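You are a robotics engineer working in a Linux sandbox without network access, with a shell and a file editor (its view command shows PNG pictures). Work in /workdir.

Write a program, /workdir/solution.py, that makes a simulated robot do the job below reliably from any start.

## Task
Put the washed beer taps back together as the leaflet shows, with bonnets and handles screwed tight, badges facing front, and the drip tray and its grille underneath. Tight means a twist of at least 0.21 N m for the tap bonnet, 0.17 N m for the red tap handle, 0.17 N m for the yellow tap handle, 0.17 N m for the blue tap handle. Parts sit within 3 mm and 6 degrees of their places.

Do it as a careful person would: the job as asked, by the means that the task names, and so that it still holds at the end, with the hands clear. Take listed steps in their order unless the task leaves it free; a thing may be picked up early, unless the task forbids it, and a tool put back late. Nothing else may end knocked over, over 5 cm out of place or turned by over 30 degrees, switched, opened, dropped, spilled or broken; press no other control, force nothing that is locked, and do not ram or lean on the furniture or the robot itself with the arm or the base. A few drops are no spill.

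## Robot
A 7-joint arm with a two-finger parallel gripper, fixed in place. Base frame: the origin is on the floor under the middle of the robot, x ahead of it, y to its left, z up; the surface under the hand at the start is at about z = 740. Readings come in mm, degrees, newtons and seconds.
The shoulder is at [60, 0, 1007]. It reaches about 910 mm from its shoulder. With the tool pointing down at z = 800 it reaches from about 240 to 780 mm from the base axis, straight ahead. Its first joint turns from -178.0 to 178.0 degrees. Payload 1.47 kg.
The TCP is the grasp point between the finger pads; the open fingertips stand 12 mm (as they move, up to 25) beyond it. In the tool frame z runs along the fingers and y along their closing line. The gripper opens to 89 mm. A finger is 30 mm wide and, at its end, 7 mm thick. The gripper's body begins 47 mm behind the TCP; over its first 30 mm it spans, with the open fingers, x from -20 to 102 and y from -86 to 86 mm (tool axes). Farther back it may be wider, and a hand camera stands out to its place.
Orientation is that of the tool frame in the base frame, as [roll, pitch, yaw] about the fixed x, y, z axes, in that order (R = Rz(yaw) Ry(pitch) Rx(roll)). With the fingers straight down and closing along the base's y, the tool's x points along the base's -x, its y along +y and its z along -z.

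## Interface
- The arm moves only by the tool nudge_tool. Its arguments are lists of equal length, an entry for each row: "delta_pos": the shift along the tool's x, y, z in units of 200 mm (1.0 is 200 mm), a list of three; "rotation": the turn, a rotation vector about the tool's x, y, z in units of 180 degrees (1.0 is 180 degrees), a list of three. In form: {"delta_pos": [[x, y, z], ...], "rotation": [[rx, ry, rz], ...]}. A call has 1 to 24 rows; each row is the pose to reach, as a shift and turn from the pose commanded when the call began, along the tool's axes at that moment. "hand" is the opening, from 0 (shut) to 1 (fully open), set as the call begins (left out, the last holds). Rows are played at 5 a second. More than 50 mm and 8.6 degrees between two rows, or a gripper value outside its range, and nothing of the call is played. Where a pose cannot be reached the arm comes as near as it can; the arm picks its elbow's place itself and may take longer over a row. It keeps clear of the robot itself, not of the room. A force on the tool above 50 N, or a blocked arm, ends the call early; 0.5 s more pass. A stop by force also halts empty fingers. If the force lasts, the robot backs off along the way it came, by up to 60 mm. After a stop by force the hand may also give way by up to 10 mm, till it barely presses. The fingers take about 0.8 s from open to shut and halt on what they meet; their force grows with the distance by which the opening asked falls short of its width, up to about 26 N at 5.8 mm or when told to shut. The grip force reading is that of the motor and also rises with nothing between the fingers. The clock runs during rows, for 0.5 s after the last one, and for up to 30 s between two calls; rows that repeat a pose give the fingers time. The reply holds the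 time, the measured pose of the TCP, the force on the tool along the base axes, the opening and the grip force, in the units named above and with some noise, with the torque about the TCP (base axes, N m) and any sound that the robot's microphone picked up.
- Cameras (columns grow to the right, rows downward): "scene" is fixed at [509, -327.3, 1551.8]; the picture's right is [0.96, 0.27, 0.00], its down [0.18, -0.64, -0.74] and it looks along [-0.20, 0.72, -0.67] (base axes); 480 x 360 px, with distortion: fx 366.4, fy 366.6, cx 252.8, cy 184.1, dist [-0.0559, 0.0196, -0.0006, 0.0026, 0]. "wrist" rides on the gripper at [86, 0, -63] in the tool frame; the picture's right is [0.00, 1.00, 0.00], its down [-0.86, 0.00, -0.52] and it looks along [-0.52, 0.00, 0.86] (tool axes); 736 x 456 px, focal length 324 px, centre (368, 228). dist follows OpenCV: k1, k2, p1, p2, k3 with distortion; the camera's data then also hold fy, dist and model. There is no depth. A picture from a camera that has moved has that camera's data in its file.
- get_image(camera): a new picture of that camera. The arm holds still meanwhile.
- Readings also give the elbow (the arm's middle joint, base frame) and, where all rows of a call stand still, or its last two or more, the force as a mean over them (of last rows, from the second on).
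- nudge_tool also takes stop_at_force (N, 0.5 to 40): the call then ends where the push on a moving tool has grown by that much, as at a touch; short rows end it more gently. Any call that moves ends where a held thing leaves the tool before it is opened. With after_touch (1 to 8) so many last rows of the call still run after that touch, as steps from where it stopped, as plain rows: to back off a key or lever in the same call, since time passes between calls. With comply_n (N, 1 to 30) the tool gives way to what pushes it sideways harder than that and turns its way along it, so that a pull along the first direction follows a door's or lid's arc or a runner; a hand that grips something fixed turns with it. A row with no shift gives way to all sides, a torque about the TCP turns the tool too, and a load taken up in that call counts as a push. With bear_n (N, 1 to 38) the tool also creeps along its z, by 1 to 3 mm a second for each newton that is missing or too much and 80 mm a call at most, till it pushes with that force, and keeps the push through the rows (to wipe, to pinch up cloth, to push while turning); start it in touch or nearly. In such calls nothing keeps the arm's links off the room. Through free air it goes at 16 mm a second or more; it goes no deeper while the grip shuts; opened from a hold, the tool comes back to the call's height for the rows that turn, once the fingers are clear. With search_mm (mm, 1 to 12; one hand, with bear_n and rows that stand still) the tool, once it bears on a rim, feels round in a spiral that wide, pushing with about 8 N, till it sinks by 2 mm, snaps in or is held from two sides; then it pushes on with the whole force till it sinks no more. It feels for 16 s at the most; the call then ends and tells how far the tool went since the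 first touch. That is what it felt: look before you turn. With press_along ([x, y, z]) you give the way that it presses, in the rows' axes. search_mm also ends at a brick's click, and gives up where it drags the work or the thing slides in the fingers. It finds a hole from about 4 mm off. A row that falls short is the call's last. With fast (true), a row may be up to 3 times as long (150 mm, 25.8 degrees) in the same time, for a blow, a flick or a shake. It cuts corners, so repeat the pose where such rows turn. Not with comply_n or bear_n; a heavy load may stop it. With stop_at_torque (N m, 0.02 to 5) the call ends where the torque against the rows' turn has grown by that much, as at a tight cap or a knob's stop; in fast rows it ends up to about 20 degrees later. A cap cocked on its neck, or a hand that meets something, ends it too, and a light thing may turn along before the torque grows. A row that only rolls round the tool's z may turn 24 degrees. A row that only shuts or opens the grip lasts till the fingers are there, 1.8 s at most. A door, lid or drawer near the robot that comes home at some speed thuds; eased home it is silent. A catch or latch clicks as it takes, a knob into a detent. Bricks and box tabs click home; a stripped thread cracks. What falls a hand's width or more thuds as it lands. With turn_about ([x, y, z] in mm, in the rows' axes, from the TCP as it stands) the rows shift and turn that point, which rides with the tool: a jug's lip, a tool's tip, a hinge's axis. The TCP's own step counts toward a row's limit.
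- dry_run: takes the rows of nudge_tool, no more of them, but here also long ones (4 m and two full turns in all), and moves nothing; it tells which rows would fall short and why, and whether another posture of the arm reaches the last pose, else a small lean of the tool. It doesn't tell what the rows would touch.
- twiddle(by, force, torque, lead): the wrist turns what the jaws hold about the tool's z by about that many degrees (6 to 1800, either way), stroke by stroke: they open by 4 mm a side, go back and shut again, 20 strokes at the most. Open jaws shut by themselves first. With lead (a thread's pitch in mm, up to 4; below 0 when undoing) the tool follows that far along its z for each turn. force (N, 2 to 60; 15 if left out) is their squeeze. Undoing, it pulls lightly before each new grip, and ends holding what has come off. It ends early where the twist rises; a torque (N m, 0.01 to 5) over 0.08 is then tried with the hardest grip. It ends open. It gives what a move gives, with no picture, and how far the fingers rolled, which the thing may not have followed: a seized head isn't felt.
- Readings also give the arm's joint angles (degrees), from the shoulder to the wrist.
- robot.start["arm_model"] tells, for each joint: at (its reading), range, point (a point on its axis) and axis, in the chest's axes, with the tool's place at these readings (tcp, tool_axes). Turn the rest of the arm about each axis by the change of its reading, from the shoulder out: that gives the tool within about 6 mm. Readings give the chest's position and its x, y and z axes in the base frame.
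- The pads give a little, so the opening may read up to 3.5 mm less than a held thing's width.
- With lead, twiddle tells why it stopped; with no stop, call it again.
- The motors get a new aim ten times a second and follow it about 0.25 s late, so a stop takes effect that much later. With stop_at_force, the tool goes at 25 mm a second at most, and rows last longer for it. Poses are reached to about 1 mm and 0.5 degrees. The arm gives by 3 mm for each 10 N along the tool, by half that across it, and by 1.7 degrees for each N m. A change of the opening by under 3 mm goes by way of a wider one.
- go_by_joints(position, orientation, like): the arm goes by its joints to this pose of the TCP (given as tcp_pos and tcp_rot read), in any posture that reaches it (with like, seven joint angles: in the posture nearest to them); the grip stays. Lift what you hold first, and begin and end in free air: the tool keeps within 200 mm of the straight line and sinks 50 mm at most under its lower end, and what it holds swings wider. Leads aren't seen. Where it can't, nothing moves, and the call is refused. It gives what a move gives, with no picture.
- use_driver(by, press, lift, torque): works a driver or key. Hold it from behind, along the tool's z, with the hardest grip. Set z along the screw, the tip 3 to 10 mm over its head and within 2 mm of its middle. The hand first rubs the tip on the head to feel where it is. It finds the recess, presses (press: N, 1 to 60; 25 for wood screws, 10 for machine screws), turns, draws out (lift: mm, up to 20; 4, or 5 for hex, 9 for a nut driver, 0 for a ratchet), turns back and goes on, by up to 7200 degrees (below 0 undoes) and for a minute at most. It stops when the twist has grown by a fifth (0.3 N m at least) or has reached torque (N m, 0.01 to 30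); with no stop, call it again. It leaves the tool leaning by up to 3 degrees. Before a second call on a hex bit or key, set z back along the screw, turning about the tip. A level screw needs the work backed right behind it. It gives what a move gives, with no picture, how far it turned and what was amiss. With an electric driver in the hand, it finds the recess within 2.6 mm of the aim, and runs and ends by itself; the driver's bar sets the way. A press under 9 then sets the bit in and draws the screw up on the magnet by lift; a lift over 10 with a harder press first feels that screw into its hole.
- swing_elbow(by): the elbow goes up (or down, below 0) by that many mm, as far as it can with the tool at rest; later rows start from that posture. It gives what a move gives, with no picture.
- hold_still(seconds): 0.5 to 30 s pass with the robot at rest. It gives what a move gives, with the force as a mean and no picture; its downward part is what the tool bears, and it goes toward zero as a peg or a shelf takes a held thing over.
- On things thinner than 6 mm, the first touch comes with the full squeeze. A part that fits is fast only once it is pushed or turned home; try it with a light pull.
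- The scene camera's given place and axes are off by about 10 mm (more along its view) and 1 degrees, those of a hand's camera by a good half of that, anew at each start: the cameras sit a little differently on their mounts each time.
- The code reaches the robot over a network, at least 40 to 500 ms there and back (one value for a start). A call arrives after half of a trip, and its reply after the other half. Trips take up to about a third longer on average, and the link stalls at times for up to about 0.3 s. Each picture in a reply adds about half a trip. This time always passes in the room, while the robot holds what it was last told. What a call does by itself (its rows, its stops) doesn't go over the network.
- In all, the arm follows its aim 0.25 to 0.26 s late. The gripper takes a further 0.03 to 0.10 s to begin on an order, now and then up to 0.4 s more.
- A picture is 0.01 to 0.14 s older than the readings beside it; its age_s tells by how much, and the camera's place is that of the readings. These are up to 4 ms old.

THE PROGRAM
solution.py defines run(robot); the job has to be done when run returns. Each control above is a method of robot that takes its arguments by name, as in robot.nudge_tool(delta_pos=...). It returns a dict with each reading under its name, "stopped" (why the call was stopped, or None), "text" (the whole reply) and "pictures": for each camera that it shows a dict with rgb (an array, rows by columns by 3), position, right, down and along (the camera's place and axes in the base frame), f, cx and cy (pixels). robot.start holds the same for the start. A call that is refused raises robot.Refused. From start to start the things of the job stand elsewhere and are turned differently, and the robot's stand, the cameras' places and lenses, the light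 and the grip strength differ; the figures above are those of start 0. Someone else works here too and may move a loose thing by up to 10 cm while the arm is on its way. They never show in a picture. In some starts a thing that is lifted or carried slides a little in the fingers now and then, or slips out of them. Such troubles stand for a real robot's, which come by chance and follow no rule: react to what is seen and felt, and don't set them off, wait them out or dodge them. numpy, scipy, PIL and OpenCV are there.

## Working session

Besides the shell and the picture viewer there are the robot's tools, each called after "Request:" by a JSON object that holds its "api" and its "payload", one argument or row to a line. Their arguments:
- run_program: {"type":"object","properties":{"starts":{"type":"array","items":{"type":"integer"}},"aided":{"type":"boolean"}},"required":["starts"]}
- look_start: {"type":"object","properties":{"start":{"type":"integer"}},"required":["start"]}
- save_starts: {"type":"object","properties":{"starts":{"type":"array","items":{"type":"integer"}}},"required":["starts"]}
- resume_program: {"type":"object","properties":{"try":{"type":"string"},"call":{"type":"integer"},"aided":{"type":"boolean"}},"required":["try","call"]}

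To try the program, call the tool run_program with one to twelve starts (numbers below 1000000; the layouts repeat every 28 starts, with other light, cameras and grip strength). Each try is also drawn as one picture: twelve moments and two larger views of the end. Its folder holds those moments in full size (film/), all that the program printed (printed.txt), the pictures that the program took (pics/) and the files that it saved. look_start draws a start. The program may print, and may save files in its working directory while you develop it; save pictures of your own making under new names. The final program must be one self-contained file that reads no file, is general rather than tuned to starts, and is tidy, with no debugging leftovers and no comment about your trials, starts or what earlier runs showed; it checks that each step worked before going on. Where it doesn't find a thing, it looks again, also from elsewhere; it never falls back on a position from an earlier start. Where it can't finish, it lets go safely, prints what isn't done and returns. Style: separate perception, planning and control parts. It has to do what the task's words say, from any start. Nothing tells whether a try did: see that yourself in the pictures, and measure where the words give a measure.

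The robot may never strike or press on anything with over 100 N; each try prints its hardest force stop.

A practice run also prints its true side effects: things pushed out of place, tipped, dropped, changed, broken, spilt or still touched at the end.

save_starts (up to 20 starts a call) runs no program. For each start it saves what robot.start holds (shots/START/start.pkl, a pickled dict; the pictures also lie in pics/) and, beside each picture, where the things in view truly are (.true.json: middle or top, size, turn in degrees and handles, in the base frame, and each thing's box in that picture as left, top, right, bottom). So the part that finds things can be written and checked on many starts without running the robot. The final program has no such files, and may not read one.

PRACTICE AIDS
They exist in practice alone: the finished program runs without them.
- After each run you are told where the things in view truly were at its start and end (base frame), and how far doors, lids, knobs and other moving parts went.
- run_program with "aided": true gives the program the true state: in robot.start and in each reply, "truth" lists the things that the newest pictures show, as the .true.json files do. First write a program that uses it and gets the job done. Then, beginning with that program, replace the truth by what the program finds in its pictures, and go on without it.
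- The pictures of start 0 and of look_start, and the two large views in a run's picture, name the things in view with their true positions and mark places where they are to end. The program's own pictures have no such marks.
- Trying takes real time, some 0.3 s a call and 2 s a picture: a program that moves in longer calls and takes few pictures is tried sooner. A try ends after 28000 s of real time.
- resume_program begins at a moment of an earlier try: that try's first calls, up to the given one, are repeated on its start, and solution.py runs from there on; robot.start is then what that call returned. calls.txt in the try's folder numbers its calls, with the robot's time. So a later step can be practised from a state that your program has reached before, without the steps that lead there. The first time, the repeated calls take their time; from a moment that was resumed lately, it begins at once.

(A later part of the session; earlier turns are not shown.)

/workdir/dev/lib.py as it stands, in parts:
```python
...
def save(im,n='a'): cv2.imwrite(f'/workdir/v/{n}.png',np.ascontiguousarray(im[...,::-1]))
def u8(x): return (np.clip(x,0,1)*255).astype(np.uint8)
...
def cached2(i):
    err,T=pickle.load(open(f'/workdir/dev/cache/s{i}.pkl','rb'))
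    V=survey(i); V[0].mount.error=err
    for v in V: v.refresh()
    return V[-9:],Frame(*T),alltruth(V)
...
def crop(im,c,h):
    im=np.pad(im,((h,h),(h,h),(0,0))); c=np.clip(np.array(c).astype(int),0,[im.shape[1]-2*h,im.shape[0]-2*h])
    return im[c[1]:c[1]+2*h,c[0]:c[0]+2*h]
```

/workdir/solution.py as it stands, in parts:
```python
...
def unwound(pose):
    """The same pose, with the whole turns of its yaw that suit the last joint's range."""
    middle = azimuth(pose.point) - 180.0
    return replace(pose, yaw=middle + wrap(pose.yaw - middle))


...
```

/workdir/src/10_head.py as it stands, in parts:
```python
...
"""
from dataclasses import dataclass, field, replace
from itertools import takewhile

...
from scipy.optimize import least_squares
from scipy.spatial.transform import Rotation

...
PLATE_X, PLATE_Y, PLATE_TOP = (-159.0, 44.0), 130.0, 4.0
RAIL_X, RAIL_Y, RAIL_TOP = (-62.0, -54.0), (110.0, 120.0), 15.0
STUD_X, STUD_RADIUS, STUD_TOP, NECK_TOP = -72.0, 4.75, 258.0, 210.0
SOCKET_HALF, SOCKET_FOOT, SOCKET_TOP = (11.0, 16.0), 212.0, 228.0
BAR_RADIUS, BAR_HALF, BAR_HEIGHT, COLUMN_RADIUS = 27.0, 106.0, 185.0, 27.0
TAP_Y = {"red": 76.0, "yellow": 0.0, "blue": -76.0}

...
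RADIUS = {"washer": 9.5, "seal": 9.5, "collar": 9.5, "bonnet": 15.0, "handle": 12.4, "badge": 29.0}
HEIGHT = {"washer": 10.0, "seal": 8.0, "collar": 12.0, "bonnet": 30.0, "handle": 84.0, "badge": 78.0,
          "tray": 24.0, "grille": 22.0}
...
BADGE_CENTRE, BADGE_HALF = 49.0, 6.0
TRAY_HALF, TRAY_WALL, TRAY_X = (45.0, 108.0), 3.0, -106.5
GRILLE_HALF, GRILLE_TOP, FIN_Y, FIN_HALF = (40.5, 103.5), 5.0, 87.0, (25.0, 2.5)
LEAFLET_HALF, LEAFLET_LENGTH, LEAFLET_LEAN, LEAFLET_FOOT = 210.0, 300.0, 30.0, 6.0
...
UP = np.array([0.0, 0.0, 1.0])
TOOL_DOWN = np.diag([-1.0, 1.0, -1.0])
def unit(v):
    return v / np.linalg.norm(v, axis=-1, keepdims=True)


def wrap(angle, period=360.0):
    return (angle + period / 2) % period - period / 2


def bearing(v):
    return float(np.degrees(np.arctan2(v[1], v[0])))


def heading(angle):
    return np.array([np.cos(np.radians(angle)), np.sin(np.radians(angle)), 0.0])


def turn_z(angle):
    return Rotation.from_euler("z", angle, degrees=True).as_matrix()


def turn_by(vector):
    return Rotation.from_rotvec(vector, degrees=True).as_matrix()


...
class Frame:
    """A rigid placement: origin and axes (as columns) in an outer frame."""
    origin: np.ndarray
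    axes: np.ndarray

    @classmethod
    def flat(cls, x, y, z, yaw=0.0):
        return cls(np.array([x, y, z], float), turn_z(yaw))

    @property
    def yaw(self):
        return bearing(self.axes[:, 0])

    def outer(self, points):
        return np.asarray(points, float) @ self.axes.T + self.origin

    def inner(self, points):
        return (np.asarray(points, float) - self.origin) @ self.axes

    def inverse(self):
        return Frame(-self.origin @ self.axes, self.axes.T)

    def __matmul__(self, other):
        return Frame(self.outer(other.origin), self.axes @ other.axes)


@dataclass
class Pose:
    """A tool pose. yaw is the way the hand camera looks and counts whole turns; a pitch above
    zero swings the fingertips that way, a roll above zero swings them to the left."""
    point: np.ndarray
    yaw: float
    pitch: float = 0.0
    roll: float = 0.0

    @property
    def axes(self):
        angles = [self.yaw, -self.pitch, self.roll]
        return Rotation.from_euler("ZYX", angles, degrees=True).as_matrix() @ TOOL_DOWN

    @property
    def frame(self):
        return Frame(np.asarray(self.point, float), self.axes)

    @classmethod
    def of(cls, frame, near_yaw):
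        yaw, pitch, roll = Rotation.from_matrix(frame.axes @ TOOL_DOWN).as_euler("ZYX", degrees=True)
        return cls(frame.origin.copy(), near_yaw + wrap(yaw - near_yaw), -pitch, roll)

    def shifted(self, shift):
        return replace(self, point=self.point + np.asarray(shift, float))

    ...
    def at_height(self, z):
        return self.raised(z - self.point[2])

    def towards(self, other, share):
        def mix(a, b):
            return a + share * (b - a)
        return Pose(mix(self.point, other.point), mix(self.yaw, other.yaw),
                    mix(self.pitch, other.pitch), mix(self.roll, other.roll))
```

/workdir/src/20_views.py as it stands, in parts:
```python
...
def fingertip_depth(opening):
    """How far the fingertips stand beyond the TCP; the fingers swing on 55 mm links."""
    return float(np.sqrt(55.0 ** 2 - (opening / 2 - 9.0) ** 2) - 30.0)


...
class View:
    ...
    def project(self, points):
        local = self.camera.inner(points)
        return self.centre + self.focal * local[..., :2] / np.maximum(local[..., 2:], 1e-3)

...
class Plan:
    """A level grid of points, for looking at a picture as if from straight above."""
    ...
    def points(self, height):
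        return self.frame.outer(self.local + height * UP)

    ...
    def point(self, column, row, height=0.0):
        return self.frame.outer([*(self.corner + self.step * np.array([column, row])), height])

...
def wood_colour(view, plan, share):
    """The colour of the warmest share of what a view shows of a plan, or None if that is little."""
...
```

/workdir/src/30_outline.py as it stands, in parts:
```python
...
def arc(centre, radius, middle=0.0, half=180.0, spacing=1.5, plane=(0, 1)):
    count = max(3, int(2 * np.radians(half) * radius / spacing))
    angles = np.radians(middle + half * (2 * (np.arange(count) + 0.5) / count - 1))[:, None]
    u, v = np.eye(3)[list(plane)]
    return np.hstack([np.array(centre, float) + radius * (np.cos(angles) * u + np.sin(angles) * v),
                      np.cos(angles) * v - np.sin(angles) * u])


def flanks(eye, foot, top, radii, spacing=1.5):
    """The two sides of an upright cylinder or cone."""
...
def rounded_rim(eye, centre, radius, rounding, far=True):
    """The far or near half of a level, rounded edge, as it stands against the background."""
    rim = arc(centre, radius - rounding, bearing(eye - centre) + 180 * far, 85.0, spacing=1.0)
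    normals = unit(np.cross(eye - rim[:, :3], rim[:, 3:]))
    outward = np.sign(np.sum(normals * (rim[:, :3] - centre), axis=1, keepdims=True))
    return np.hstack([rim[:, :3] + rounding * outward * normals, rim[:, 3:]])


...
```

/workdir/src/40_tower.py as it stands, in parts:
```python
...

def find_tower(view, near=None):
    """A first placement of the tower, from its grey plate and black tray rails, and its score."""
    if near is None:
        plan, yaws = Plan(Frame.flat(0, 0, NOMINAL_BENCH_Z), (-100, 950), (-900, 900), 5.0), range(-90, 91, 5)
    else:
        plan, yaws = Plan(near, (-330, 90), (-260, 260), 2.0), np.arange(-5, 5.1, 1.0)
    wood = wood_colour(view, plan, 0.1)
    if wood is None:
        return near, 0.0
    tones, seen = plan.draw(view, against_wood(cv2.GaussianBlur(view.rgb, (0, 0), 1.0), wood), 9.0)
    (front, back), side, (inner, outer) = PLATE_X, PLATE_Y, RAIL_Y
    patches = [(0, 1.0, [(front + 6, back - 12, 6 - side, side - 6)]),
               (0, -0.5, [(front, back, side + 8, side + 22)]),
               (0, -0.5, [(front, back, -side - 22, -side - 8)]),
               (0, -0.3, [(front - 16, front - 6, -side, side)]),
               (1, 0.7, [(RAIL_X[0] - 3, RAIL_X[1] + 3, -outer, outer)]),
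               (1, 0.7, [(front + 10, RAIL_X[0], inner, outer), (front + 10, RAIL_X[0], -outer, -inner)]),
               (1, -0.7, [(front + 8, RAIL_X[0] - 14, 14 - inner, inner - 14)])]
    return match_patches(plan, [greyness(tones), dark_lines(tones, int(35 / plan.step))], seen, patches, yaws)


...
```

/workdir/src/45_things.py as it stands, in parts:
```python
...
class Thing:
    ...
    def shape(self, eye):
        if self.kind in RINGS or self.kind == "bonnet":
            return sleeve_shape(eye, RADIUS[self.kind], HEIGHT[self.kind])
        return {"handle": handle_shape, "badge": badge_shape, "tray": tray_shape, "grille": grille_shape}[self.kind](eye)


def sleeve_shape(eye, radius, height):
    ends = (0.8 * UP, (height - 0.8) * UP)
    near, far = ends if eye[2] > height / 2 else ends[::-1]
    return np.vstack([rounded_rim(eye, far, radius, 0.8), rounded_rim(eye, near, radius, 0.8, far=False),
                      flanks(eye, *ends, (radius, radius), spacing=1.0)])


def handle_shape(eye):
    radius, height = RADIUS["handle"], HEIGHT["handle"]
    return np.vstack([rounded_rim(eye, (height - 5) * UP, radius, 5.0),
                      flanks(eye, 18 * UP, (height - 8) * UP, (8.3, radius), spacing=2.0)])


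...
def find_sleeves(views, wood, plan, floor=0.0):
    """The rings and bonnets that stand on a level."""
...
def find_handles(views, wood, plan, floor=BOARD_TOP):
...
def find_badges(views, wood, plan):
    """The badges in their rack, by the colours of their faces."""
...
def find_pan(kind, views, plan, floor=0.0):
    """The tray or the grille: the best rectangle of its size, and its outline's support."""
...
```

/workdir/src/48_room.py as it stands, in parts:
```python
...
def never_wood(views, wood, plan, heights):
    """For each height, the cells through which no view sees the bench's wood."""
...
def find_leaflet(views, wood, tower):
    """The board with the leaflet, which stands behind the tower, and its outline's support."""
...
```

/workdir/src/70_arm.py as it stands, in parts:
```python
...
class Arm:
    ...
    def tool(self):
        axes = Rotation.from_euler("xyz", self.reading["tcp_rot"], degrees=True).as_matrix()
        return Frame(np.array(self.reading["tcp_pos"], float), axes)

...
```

```bash
cd /workdir
cat > src/15_solids.py <<'E'
@dataclass
class Solid:
    """A box about its frame's origin, whose edges along z may be rounded up to a cylinder."""
    frame: Frame
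    half: np.ndarray
    rounding: float = 0.0

    @classmethod
    def block(cls, x, y, z):
        bounds = np.array([x, y, z], float)
        return cls(Frame(bounds.mean(axis=1), np.eye(3)), np.ptp(bounds, axis=1) / 2)

    @classmethod
    def rod(cls, start, end, radius):
        way = np.subtract(end, start, dtype=float)
        axes = Rotation.align_vectors([way], [UP])[0].as_matrix()
        return cls(Frame(start + way / 2, axes), np.array([radius, radius, np.linalg.norm(way) / 2]), radius)

    def within(self, frame):
        return replace(self, frame=frame @ self.frame)

    def balls(self, largest):
        """Rows of (x, y, z, radius) that fill the solid."""
        radius = min(largest, self.half.min())
        inset = self.half - radius
        lines = [np.linspace(-side, side, 1 + int(np.ceil(2 * side / max(1.4 * radius, 8.0)))) for side in inset]
        centres = np.stack(np.meshgrid(*lines), axis=-1).reshape(-1, 3)
        if self.rounding:
            reach = np.maximum(np.linalg.norm(centres[:, :2], axis=1, keepdims=True), 1e-9)
            centres[:, :2] *= np.minimum(1.0, inset[0] / reach)
        return np.column_stack([self.frame.outer(centres), np.full(len(centres), radius)])


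class Space:
    """Solids, packed for quick distances."""

    def __init__(self, solids):
        self.axes = np.float32([solid.frame.axes for solid in solids])
        self.origins = np.float32([solid.frame.origin for solid in solids])
        self.halves = np.float32([solid.half for solid in solids])
        self.roundings = np.float32([solid.rounding for solid in solids])

    def distance(self, points, limit):
        """From each point to the nearest solid (below zero inside it), up to a limit."""
        flat = np.float32(points).reshape(-1, 3)
        spans = np.einsum("sij,sj->si", np.abs(self.axes), self.halves) + limit
        near = np.all((self.origins + spans > flat.min(axis=0)) & (self.origins - spans < flat.max(axis=0)), axis=1)
        rounding = self.roundings[near, None]
        beyond = np.abs(self.axes[near].transpose(0, 2, 1) @ (flat.T - self.origins[near, :, None]))
        x, y, z = (beyond - self.halves[near, :, None]).transpose(1, 0, 2)

        def corner(a, b):
            return np.sqrt(np.maximum(a, 0) ** 2 + np.maximum(b, 0) ** 2) + np.minimum(np.maximum(a, b), 0)

        distances = corner(corner(x + rounding, y + rounding) - rounding, z)
        return distances.min(axis=0, initial=limit).reshape(np.shape(points)[:-1])


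E
python3 - <<'E'
p='/workdir/src/45_things.py'; s=open(p).read()
s=s.replace('''

def sleeve_shape(''','''
    @property
    def body(self):
        """Its solids, in its own frame."""
        height = HEIGHT[self.kind]
        if self.kind == "badge":
            return [Solid.rod((-BADGE_HALF, 0, BADGE_CENTRE), (BADGE_HALF, 0, BADGE_CENTRE), RADIUS["badge"]),
                    Solid.block((-5, 5), (-14, 14), (0, 22))]
        if self.kind == "tray":
            x, y = TRAY_HALF
            return ([Solid.block((-x, x), (-y, y), (0, 2))]
                    + [Solid.block((s * x, s * (x - TRAY_WALL)), (-y, y), (0, height)) for s in (-1, 1)]
                    + [Solid.block((-x, x), (s * y, s * (y - TRAY_WALL)), (0, height)) for s in (-1, 1)])
        if self.kind == "grille":
            (x, y), (long, thick) = GRILLE_HALF, FIN_HALF
            return ([Solid.block((-x, x), (-y, y), (0, GRILLE_TOP))]
                    + [Solid.block((-long, long), (y - thick, y + thick), (0, height)) for y in (-FIN_Y, FIN_Y)])
        return [Solid.rod((0, 0, 0), (0, 0, height), RADIUS[self.kind])]

    @property
    def solids(self):
        return [solid.within(self.frame) for solid in self.body]


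def sleeve_shape(''',1)
s=s.replace('''                      flanks(eye, 18 * UP, (height - 8) * UP, (8.3, radius), spacing=2.0)])''','''                      flanks(eye, 18 * UP, (height - 8) * UP, (8.3, radius), spacing=2.0),
                      rounded_rim(eye, 0.8 * UP, 9.0, 0.8, far=False)])''')
open(p,'w').write(s)

p='/workdir/src/40_tower.py'; s=open(p).read()
s=s.replace('''def find_tower(''','''def tower_solids(tower):
    solids = [Solid.block(PLATE_X, (-PLATE_Y, PLATE_Y), (0, PLATE_TOP + 0.5)),
              Solid.block(RAIL_X, (-RAIL_Y[1], RAIL_Y[1]), (0, RAIL_TOP)),
              Solid.rod((0, 0, 0), (0, 0, 14), 40.0), Solid.rod((0, 0, 0), (0, 0, BAR_HEIGHT), COLUMN_RADIUS),
              Solid.rod((0, -BAR_HALF, BAR_HEIGHT), (0, BAR_HALF, BAR_HEIGHT), BAR_RADIUS)]
    for side in (-1, 1):
        solids.append(Solid.block((PLATE_X[0], RAIL_X[1]), (side * RAIL_Y[0], side * (RAIL_Y[1] + 4)), (0, RAIL_TOP)))
    for y in TAP_Y.values():
        half_x, half_y = SOCKET_HALF
        solids += [Solid.block((-half_x, half_x), (y - half_y, y + half_y), (BAR_HEIGHT, SOCKET_TOP)),
                   Solid.rod((0, y, BAR_HEIGHT), (-40, y, BAR_HEIGHT), 17.0),
                   Solid.rod((0, y, BAR_HEIGHT), (STUD_X - 16, y, BAR_HEIGHT), 13.0),
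                   Solid.rod((STUD_X - 8, y, BAR_HEIGHT), (SPOUT_X, y, SPOUT_HEIGHT + 16), 9.0),
                   Solid.rod((SPOUT_X, y, SPOUT_HEIGHT), (SPOUT_X, y, SPOUT_HEIGHT + 22), 8.0),
                   Solid.rod((STUD_X, y, BAR_HEIGHT), (STUD_X, y, NECK_TOP), 10.0),
                   Solid.rod((STUD_X, y, NECK_TOP), (STUD_X, y, STUD_TOP), STUD_RADIUS)]
    return [solid.within(tower) for solid in solids]


def find_tower(''',1)
open(p,'w').write(s)
p='/workdir/src/10_head.py'; s=open(p).read()
s=s.replace("TAP_Y = {","SPOUT_X, SPOUT_HEIGHT = -108.0, 149.0\nTAP_Y = {")
open(p,'w').write(s)

p='/workdir/src/48_room.py'; s=open(p).read()
s+='''def leaflet_solid(leaflet):
    face = leaflet @ Frame(LEAFLET_FOOT * UP, turn_by([0, LEAFLET_LEAN, 0]))
    return Solid.block((0, 120), (-LEAFLET_HALF - 4, LEAFLET_HALF + 4), (-10, LEAFLET_LENGTH + 4)).within(face)


def find_clutter(views, wood, tower, leaflet, things):
    """Blocks that enclose all else that stands on the bench, such as racks and other kits."""
    plan, heights, tile = Plan(tower, (-400, 200), (-660, 420), 5.0), np.arange(0, 240, 10.0), 6
    blocked = never_wood(views, wood, plan, heights)
    tops = 10.0 * np.cumprod(blocked, axis=0).sum(axis=0)

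    bare = cv2.morphologyEx(np.uint8(tops == 0), cv2.MORPH_OPEN, np.ones((5, 5), np.uint8))
    outline = max(cv2.findContours(bare, cv2.RETR_EXTERNAL, cv2.CHAIN_APPROX_SIMPLE)[0], key=cv2.contourArea)
    bench = cv2.fillConvexPoly(np.zeros_like(bare), cv2.convexHull(outline), 1)
    tower_and_shade = Solid.block((PLATE_X[0], 200), (-PLATE_Y, PLATE_Y), (0, 10)).within(tower)
    known = Space([tower_and_shade, leaflet_solid(leaflet)] + [solid for thing in things for solid in thing.solids])
    unknown = (known.distance(plan.points(2.0), 20.0) > 10.0) & (leaflet.inner(plan.points(0.0))[..., 0] < -10.0)
    taken = np.uint8((tops > 0) & unknown & (cv2.erode(bench, np.ones((5, 5), np.uint8)) > 0))
    taken = cv2.morphologyEx(taken, cv2.MORPH_OPEN, np.ones((3, 3), np.uint8)) > 0
    for thing in things:
        if thing.kind in ("handle", "badge"):
            on_rack = np.linalg.norm((plan.points(0.0) - thing.middle)[..., :2], axis=-1) < 110
            tops[on_rack] = np.minimum(tops[on_rack], 20.0)

    blocks = []
    tiles = np.add.outer(np.arange(len(tops)) // tile * 1000, np.arange(tops.shape[1]) // tile)
    for cells in (taken & (tiles == index) for index in np.unique(tiles[taken])):
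        x, y, _ = plan.local[cells].T
        blocks.append(Solid.block((x.min() - 3, x.max() + 3), (y.min() - 3, y.max() + 3), (0, tops[cells].max())))
    return [block.within(tower) for block in blocks]


'''
open(p,'w').write(s)
E
cat > dev/p12.py <<'E'
exec(open('/workdir/dev/lib.py').read())
def render(v,solids,s=1):
    im=cv2.resize(v.rgb,None,fx=s,fy=s).copy()
    for so in solids:
        h=so.half
        if so.rounding: pts=np.vstack([arc((0,0,z),h[0])[:,:3] for z in(-h[2],h[2])])
        else: pts=np.array([[x,y,z] for x in(-1,1) for y in(-1,1) for z in(-1,1)])*h
        p=(v.project(so.frame.outer(pts))*s)
        if abs(p).max()<5000: cv2.polylines(im,[cv2.convexHull(p.astype(np.int32))],True,(0,255,0),1)
    return im
if __name__=='__main__':
    V,T,tr=cached2(1)
    ims=[crop(render(V[k],tower_solids(T),2),V[k].project(T.outer((-50,0,170)))*2,300) for k in (0,6,8)]
    for i in (1,21,24):
        V,T,tr=cached2(i)
        wood=np.median([w for w in (wood_colour(v,Plan(T,(-330,60),(-440,300),4),0.3) for v in V) if w is not None],axis=0)
        P=Plan(T,(-345,140),(-480,380),1.5); P2=Plan(T,(-400,160),(-500,380),2)
        F=[t for t,s in find_sleeves(V,wood,P)+find_handles(V,wood,P)+find_badges(V,wood,P2)+[find_pan(k,V,P2) for k in('tray','grille')] if s>0.5]
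        L,s=find_leaflet(V,wood,T); t0=time.time(); C=find_clutter(V,wood,T,L,F); print(len(C),time.time()-t0)
        P=Plan(T,(-400,200),(-660,420),1.8); sp=Space(C+tower_solids(T)+[leaflet_solid(L)]+[s for t in F for s in t.solids])
        hm=sum((sp.distance(P.points(h)[::2,::2],5)<0)*1. for h in (3,15,30,60,90,120,150,180,210))
        ims.append(cv2.resize(cv2.applyColorMap(u8(hm/9),cv2.COLORMAP_TURBO)[...,::-1].transpose(1,0,2)[::-1,::-1],None,fx=2,fy=2,interpolation=0))
    save(tile(ims,3))
E
python3 dev/p12.py
```

```text
85 0.9605512619018555
101 0.9033122062683105
89 1.004971981048584
```

View /workdir/v/a.png

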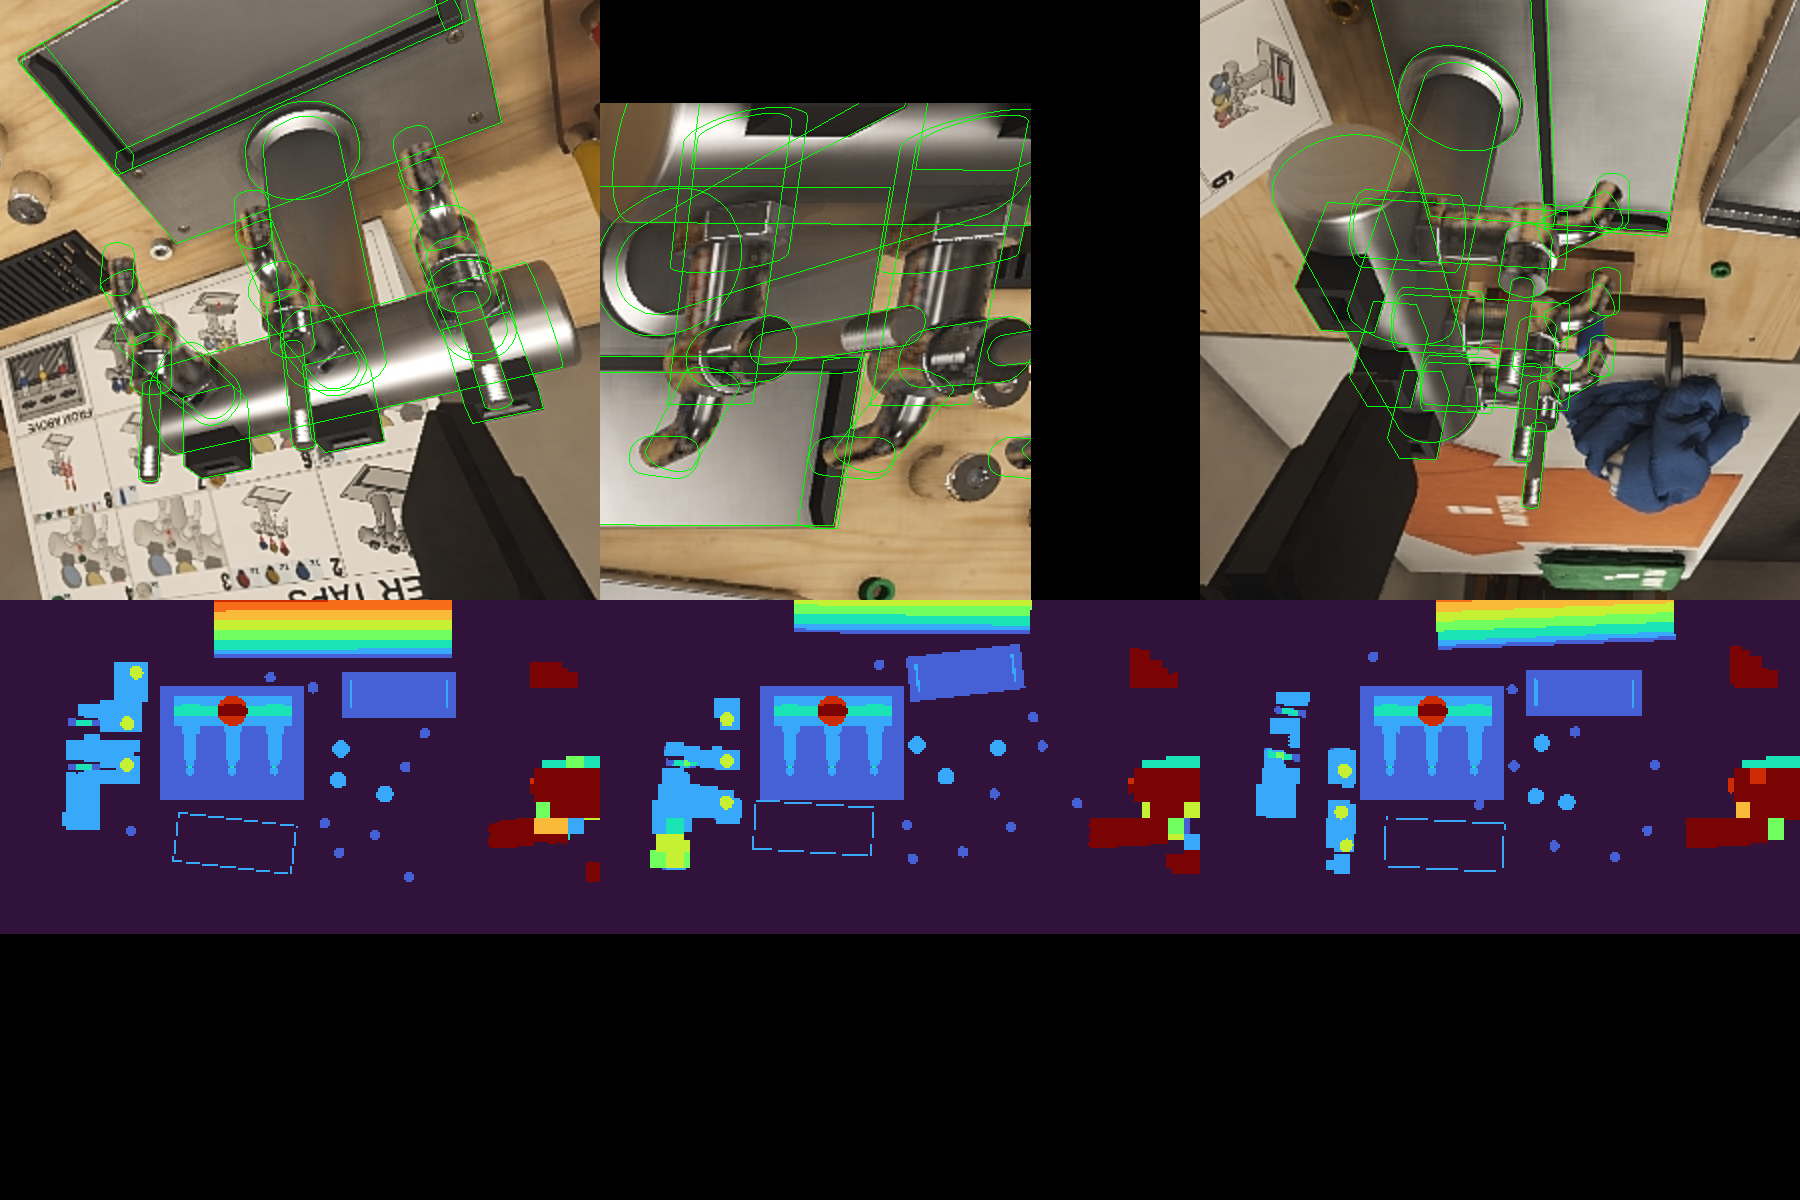

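```bash
cd /workdir; sed -i 's/BAR_RADIUS, BAR_HALF, BAR_HEIGHT, COLUMN_RADIUS = 27.0, 106.0/BAR_RADIUS, BAR_HALF, BAR_HEIGHT, COLUMN_RADIUS = 27.0, 112.0/' src/10_head.py
python3 - <<'E'
p='/workdir/src/10_head.py'; s=open(p).read()
s=s.replace("from itertools import takewhile","from functools import lru_cache\nfrom itertools import takewhile")
s=s.replace("from scipy.spatial.transform","from scipy.sparse.csgraph import dijkstra\nfrom scipy.spatial.transform")
s=s.replace("from dataclasses import dataclass, field, replace","from dataclasses import dataclass, replace")
s=s.replace('''    return Rotation.from_euler("z", angle, degrees=True).as_matrix()
''','''    cosine, sine = np.cos(np.radians(angle)), np.sin(np.radians(angle))
    return np.array([[cosine, -sine, 0.0], [sine, cosine, 0.0], [0.0, 0.0, 1.0]])
''')
s=s.replace('''    zero swings the fingertips that way, a roll above zero swings them to the left."""''','''    zero swings the fingertips that way, a roll above zero swings them to the left. With
    bent_up, the wrist is bent upwards from the forearm."""''')
s=s.replace('''    roll: float = 0.0

    @property
    def axes''','''    roll: float = 0.0
    bent_up: bool = False

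    @property
    def axes''')
s=s.replace('''    def of(cls, frame, near_yaw):
        yaw, pitch, roll = Rotation.from_matrix(frame.axes @ TOOL_DOWN).as_euler("ZYX", degrees=True)
        return cls(frame.origin.copy(), near_yaw + wrap(yaw - near_yaw), -pitch, roll)''','''    def of(cls, frame, near_yaw, bent_up=False):
        yaw, pitch, roll = Rotation.from_matrix(frame.axes @ TOOL_DOWN).as_euler("ZYX", degrees=True)
        return cls(frame.origin.copy(), near_yaw + wrap(yaw - near_yaw), -pitch, roll, bent_up)''')
s=s.replace('''mix(self.pitch, other.pitch), mix(self.roll, other.roll))
''','''mix(self.pitch, other.pitch), mix(self.roll, other.roll), other.bent_up)

    def turned_about(self, point, angle):
        """The pose after a turn about the upright through a point."""
        return replace(self, point=point + turn_z(angle) @ (self.point - point), yaw=self.yaw + angle)
''')
open(p,'w').write(s)
E
cat > src/60_reach.py <<'E'
# ======================================================================================
# Planning: what the arm can reach without touching anything
# ======================================================================================

SHOULDER = np.array([60.0, 0.0, 1007.0])
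UPPER_ARM, FOREARM, FOREARM_BEND = 297.7, 351.2, 12.75
WRIST_LENGTH, WRIST_OFFSET = 246.8, 76.0
LONGEST_STRETCH, WIDEST_TWIST = 632.0, 155.0
FULL_OPENING = 89.0
AMPLE, OUT_OF_REACH = 40.0, -99.0


@dataclass
class Posture:
    """The arm with its elbow up, for one tool pose; swivel, bend and twist are its last joints."""
    neck: np.ndarray
    wrist: np.ndarray
    forearm: np.ndarray
    stretch: float
    swivel: float
    bend: float
    twist: float

    @classmethod
    def of(cls, pose):
        axes, sign = pose.axes, -1 if pose.bent_up else 1
        along = axes[:, 2]
        neck = pose.point - WRIST_LENGTH * along
        outward = heading(bearing(neck - SHOULDER))
        for _ in range(6):
            wrist = neck - WRIST_OFFSET * outward
            span = wrist - SHOULDER
            stretch, side = np.sqrt(span @ span), bearing(span)
            cosine = (FOREARM ** 2 + stretch ** 2 - UPPER_ARM ** 2) / (2 * FOREARM * stretch)
            slope = np.arcsin(span[2] / stretch) - np.arccos(min(cosine, 1.0)) - np.radians(FOREARM_BEND)
            forearm = np.cos(slope) * heading(side) + np.sin(slope) * UP
            outward = unit(outward + 2 * sign * unit(forearm - (forearm @ along) * along))
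        below = np.sin(slope) * heading(side) - np.cos(slope) * UP
        swivel = bearing([sign * along @ below, sign * along @ heading(side + 90)])
        twist = bearing([outward @ axes[:, 0], -outward @ axes[:, 1]])
        level_twist = azimuth(pose.point) - pose.yaw - 180.0
        return cls(neck, wrist, forearm, stretch, swivel, sign * np.degrees(np.arccos(forearm @ along)),
                   level_twist + wrap(twist - level_twist))

    @property
    def possible(self):
        return (200 < self.stretch < LONGEST_STRETCH and abs(self.twist) < WIDEST_TWIST
                and abs(self.swivel) < 125 and (self.bend > 18 or self.bend < -6))

    @property
    def joints(self):
        return [azimuth(self.wrist), -10.0, 0.0, 100.0, self.swivel, self.bend, self.twist]

    @property
    def balls(self):
        centres = [(self.neck + self.wrist) / 2] + [self.wrist - back * self.forearm for back in range(0, 250, 60)]
        return np.column_stack([centres, np.full(len(centres), 62.0)])


def azimuth(point):
    return bearing(point - SHOULDER)


def unwound(pose):
    """The same pose, with the whole turns of its yaw that suit the last joint's range."""
    middle = azimuth(pose.point) - 180.0
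    return replace(pose, yaw=middle + wrap(pose.yaw - middle))


@lru_cache(maxsize=None)
def hand_balls(opening):
    """The fingers and the rest of the hand in the tool's frame, each with a margin."""
    tip, gap = fingertip_depth(opening), opening / 2
    fingers, rest = [], []
    for side in (-1, 1):
        fingers += [Solid.block((-15.5, 15.5), (side * gap, side * (gap + 7)), (tip - 16, tip)).balls(7),
                    Solid.block((-16, 16), (side * gap, side * (gap + 14)), (tip - 48, tip - 15)).balls(7)]
        rest.append(Solid.block((-15, 15), (side * (gap - 8), side * (gap + 42)), (-70, tip - 52)).balls(15))
    rest += [Solid.block((-20, 20), (-50, 50), (-90, -47)).balls(20), Solid.block((-37, 37), (-50, 50), (-160, -80)).balls(37),
             Solid.block((-56, -26), (-17, 17), (-116, -80)).balls(15), Solid.block((70, 102), (-13, 13), (-94, -62)).balls(13),
             Solid.block((30, 80), (-13, 13), (-115, -80)).balls(13), Solid.rod((0, 0, -140), (0, 0, -300), 43).balls(43)]
    return np.vstack(fingers) + [0, 0, 0, 1.0], np.vstack(rest) + [0, 0, 0, 5.0]


class Room:
    """Tells how clear the hand, what it holds and the forearm are of the bench and of some solids."""

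    def __init__(self, solids, floor, opening, load=()):
        self.space, self.floor = Space(solids), floor
        fingers, rest = hand_balls(round(opening))
        self.low = np.vstack([fingers] + [solid.balls(13) for solid in load])
        self.hand = np.vstack([self.low, rest])

    def clearance(self, *poses):
        """The least clearance at these poses. The fingers and their load may touch the bench."""
        balls = []
        for pose in poses:
            posture = Posture.of(pose)
            if not posture.possible:
                return OUT_OF_REACH
            balls.append(np.vstack([np.column_stack([pose.frame.outer(self.hand[:, :3]), self.hand[:, 3]]), posture.balls]))
        balls = np.array(balls)
        least = min(AMPLE, (balls[:, len(self.low):, 2] - balls[:, len(self.low):, 3]).min() - self.floor)
        for group in np.split(balls, [len(self.low), len(self.hand)], axis=1):
            distances = self.space.distance(group[..., :3], AMPLE + group[..., 3].max())
            least = min(least, (distances - group[..., 3]).min())
        return float(least)

    def allows(self, start, end, least):
        """Whether the straight way between two poses keeps this clearance."""
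        turn = abs(end.yaw - start.yaw) + 2 * np.hypot(end.pitch - start.pitch, end.roll - start.roll)
        count = int(np.linalg.norm(end.point - start.point) / 14 + turn / 8) + 1
        poses = [start.towards(end, (i + 1) / (count + 1)) for i in range(count)]
        stride = count // 4 + 1
        return all(self.clearance(*poses[first::stride]) >= least for first in range(stride))

    def perches(self, pose):
        """Poses above and behind a pose, from which it may be approached."""
        inward = -heading(azimuth(pose.point))
        heights = [pose.point[2]] + [z for z in self.floor + np.array([170, 270, 380, 460]) if z > pose.point[2] + 20]
        near = [pose.at_height(z).shifted(pull * inward) for z in heights for pull in (0, 70, 160)][1:]
        if abs(pose.pitch) > 15:
            away = -pose.axes[:, 2]
            near += [pose.shifted(back * away * [1, 1, rise]) for back in (60, 150) for rise in (0, 1)]
        return near

    def route(self, start, goal):
        """Waypoints of a short way to the goal, as clear as can be had, or None."""
        hub = SHOULDER * [1, 1, 0] + (self.floor + 430) * UP
        hubs = [replace(start.towards(goal, share), point=hub + 380 * heading(azimuth(start.towards(goal, share).point)))
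                for share in (0.0, 0.5, 1.0)]
        nodes = [start, goal] + self.perches(start) + self.perches(goal) + hubs
        gaps = np.array([self.clearance(node) for node in nodes])
        places = np.array([[*node.point, 1.5 * node.yaw, 2 * node.pitch] for node in nodes])
        for least in (30.0, 14.0, 5.0, 1.0):
            usable = (gaps >= least) | (np.arange(len(nodes)) < 2)
            costs = np.where(np.outer(usable, usable), np.linalg.norm(places[:, None] - places, axis=-1) + 40, 0)
            for end in (0, 1):
                costs[end] = costs[:, end] = costs[end] ** (1.0 if gaps[end] >= least else 1.3)
            checked = set()
            while True:
                length, before = dijkstra(costs, indices=0, return_predecessors=True)
                if np.isinf(length[1]):
                    break
                path = [1]
                while path[0]:
                    path.insert(0, before[path[0]])
                for a, b in [leg for leg in zip(path, path[1:]) if leg not in checked]:
                    needed = min(least, gaps[a] - 1.5, gaps[b] - 1.5)
                    if not self.allows(nodes[a], nodes[b], needed):
                        costs[a, b] = costs[b, a] = 0
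                        break
                    checked.add((a, b))
                else:
                    return [nodes[index] for index in path[1:]]
        return None


E
cat > dev/p13.py <<'E'
exec(open('/workdir/dev/lib.py').read())
V,T,tr=cached2(0)
for v in V:
    q=np.array(v.e['q']); p=Pose.of(v.tool,azimuth(v.tool.origin)-180-q[6]); P=Posture.of(p)
    print(q.round(0),np.round(P.joints))
R=Room(tower_solids(T),740,30); print(len(R.hand))
a=Pose(T.outer((-200,-250,50)),T.yaw-120); b=Pose(T.outer((-72,76,295)),T.yaw-90)
t0=time.time(); 
for _ in range(100): R.clearance(b)
print((time.time()-t0)*10,'ms',R.clearance(a),R.clearance(b))
t0=time.time(); r=R.route(a,b); print(time.time()-t0,[(T.inner(p.point),p.yaw) for p in r])
for pt in ((30,-390,30),(-120,-87,45),(-200,-200,80)):
  for pitch in (-45,-55,-62):
    for bu in (False,True):
        P=Posture.of(Pose(T.outer(pt),T.yaw-180,pitch,0,bu)); print(pt,pitch,bu,np.round(P.joints),round(P.stretch),P.possible)
E
python3 dev/p13.py
```

```text
[  39.  -27.   35.  126.   -3.   65. -121.] [  82.  -10.    0.  100.  -22.   69. -106.]
[ 48.  20.  57.  83. -26.  91. -60.] [ 93. -10.   0. 100. -10.  87. -71.]
[  22.  -25.   14.  124.    6.   81. -141.] [  39.  -10.    0.  100.   -0.   81. -135.]
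[  4. -26.  14. 125.  16.  79. -80.] [ 22. -10.   0. 100.  10.  77. -74.]
[ -0.  -9.  27. 122.  19.  41. -29.] [ 28. -10.   0. 100.  12.  40. -25.]
[  8.   2.  55. 112. -16.  40.  28.] [ 63. -10.   0. 100. -14.  40.  26.]
[ 36.  17.  65.  96. -34.  68.  64.] [ 92. -10.   0. 100. -16.  62.  53.]
[ 30. -13.  50. 109.  11.  80. 122.] [ 86. -10.   0. 100.   0.  79. 130.]
[15.  3. 16. 98. 20. 87. 69.] [ 30. -10.   0. 100.  21.  87.  68.]
79
1.5388894081115723 ms 40.0 16.749332427978516
0.15090417861938477 [(array([-135.67,   46.92,  380.35]), -45.00102709533169), (array([-72.  ,  76.  , 380.35]), -45.00102709533169), (array([-72.,  76., 295.]), -45.00102709533169)]
(30, -390, 30) -45 False [  25.  -10.    0.  100.  110.   15. -126.] 500 False
(30, -390, 30) -45 True [ 10. -10.   0. 100. -67. -26.  37.] 494 True
(30, -390, 30) -55 False [  22.  -10.    0.  100.  131.   26. -148.] 489 False
(30, -390, 30) -55 True [ 10. -10.   0. 100. -46. -40.  17.] 474 True
(30, -390, 30) -62 False [  20.  -10.    0.  100.  139.   35. -157.] 477 False
(30, -390, 30) -62 True [ 11. -10.   0. 100. -41. -50.  11.] 475 True
(-120, -87, 45) -45 False [  54.  -10.    0.  100. -160.   18.  167.] 344 False
(-120, -87, 45) -45 True [ 62. -10.   0. 100.  16. -46.   0.] 265 True
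(-120, -87, 45) -55 False [  56.  -10.    0.  100. -164.   35.  173.] 310 False
(-120, -87, 45) -55 True [ 62. -10.   0. 100.  15. -65.   3.] 268 True
(-120, -87, 45) -62 False [  58.  -10.    0.  100. -164.   47.  175.] 290 False
(-120, -87, 45) -62 True [ 62. -10.   0. 100.  15. -77.   5.] 279 True
(-200, -200, 80) -45 False [  39.  -10.    0.  100.  164.   15. -168.] 265 False
(-200, -200, 80) -45 True [ 30. -10.   0. 100. -14. -48.  -1.] 173 False
(-200, -200, 80) -55 False [  36.  -10.    0.  100.  166.   31. -173.] 226 False
(-200, -200, 80) -55 True [ 30. -10.   0. 100. -13. -72.  -5.] 178 False
(-200, -200, 80) -62 False [  35.  -10.    0.  100.  167.   44. -175.] 203 False
(-200, -200, 80) -62 True [ 30. -10.   0. 100. -13. -88.  -7.] 192 False
```

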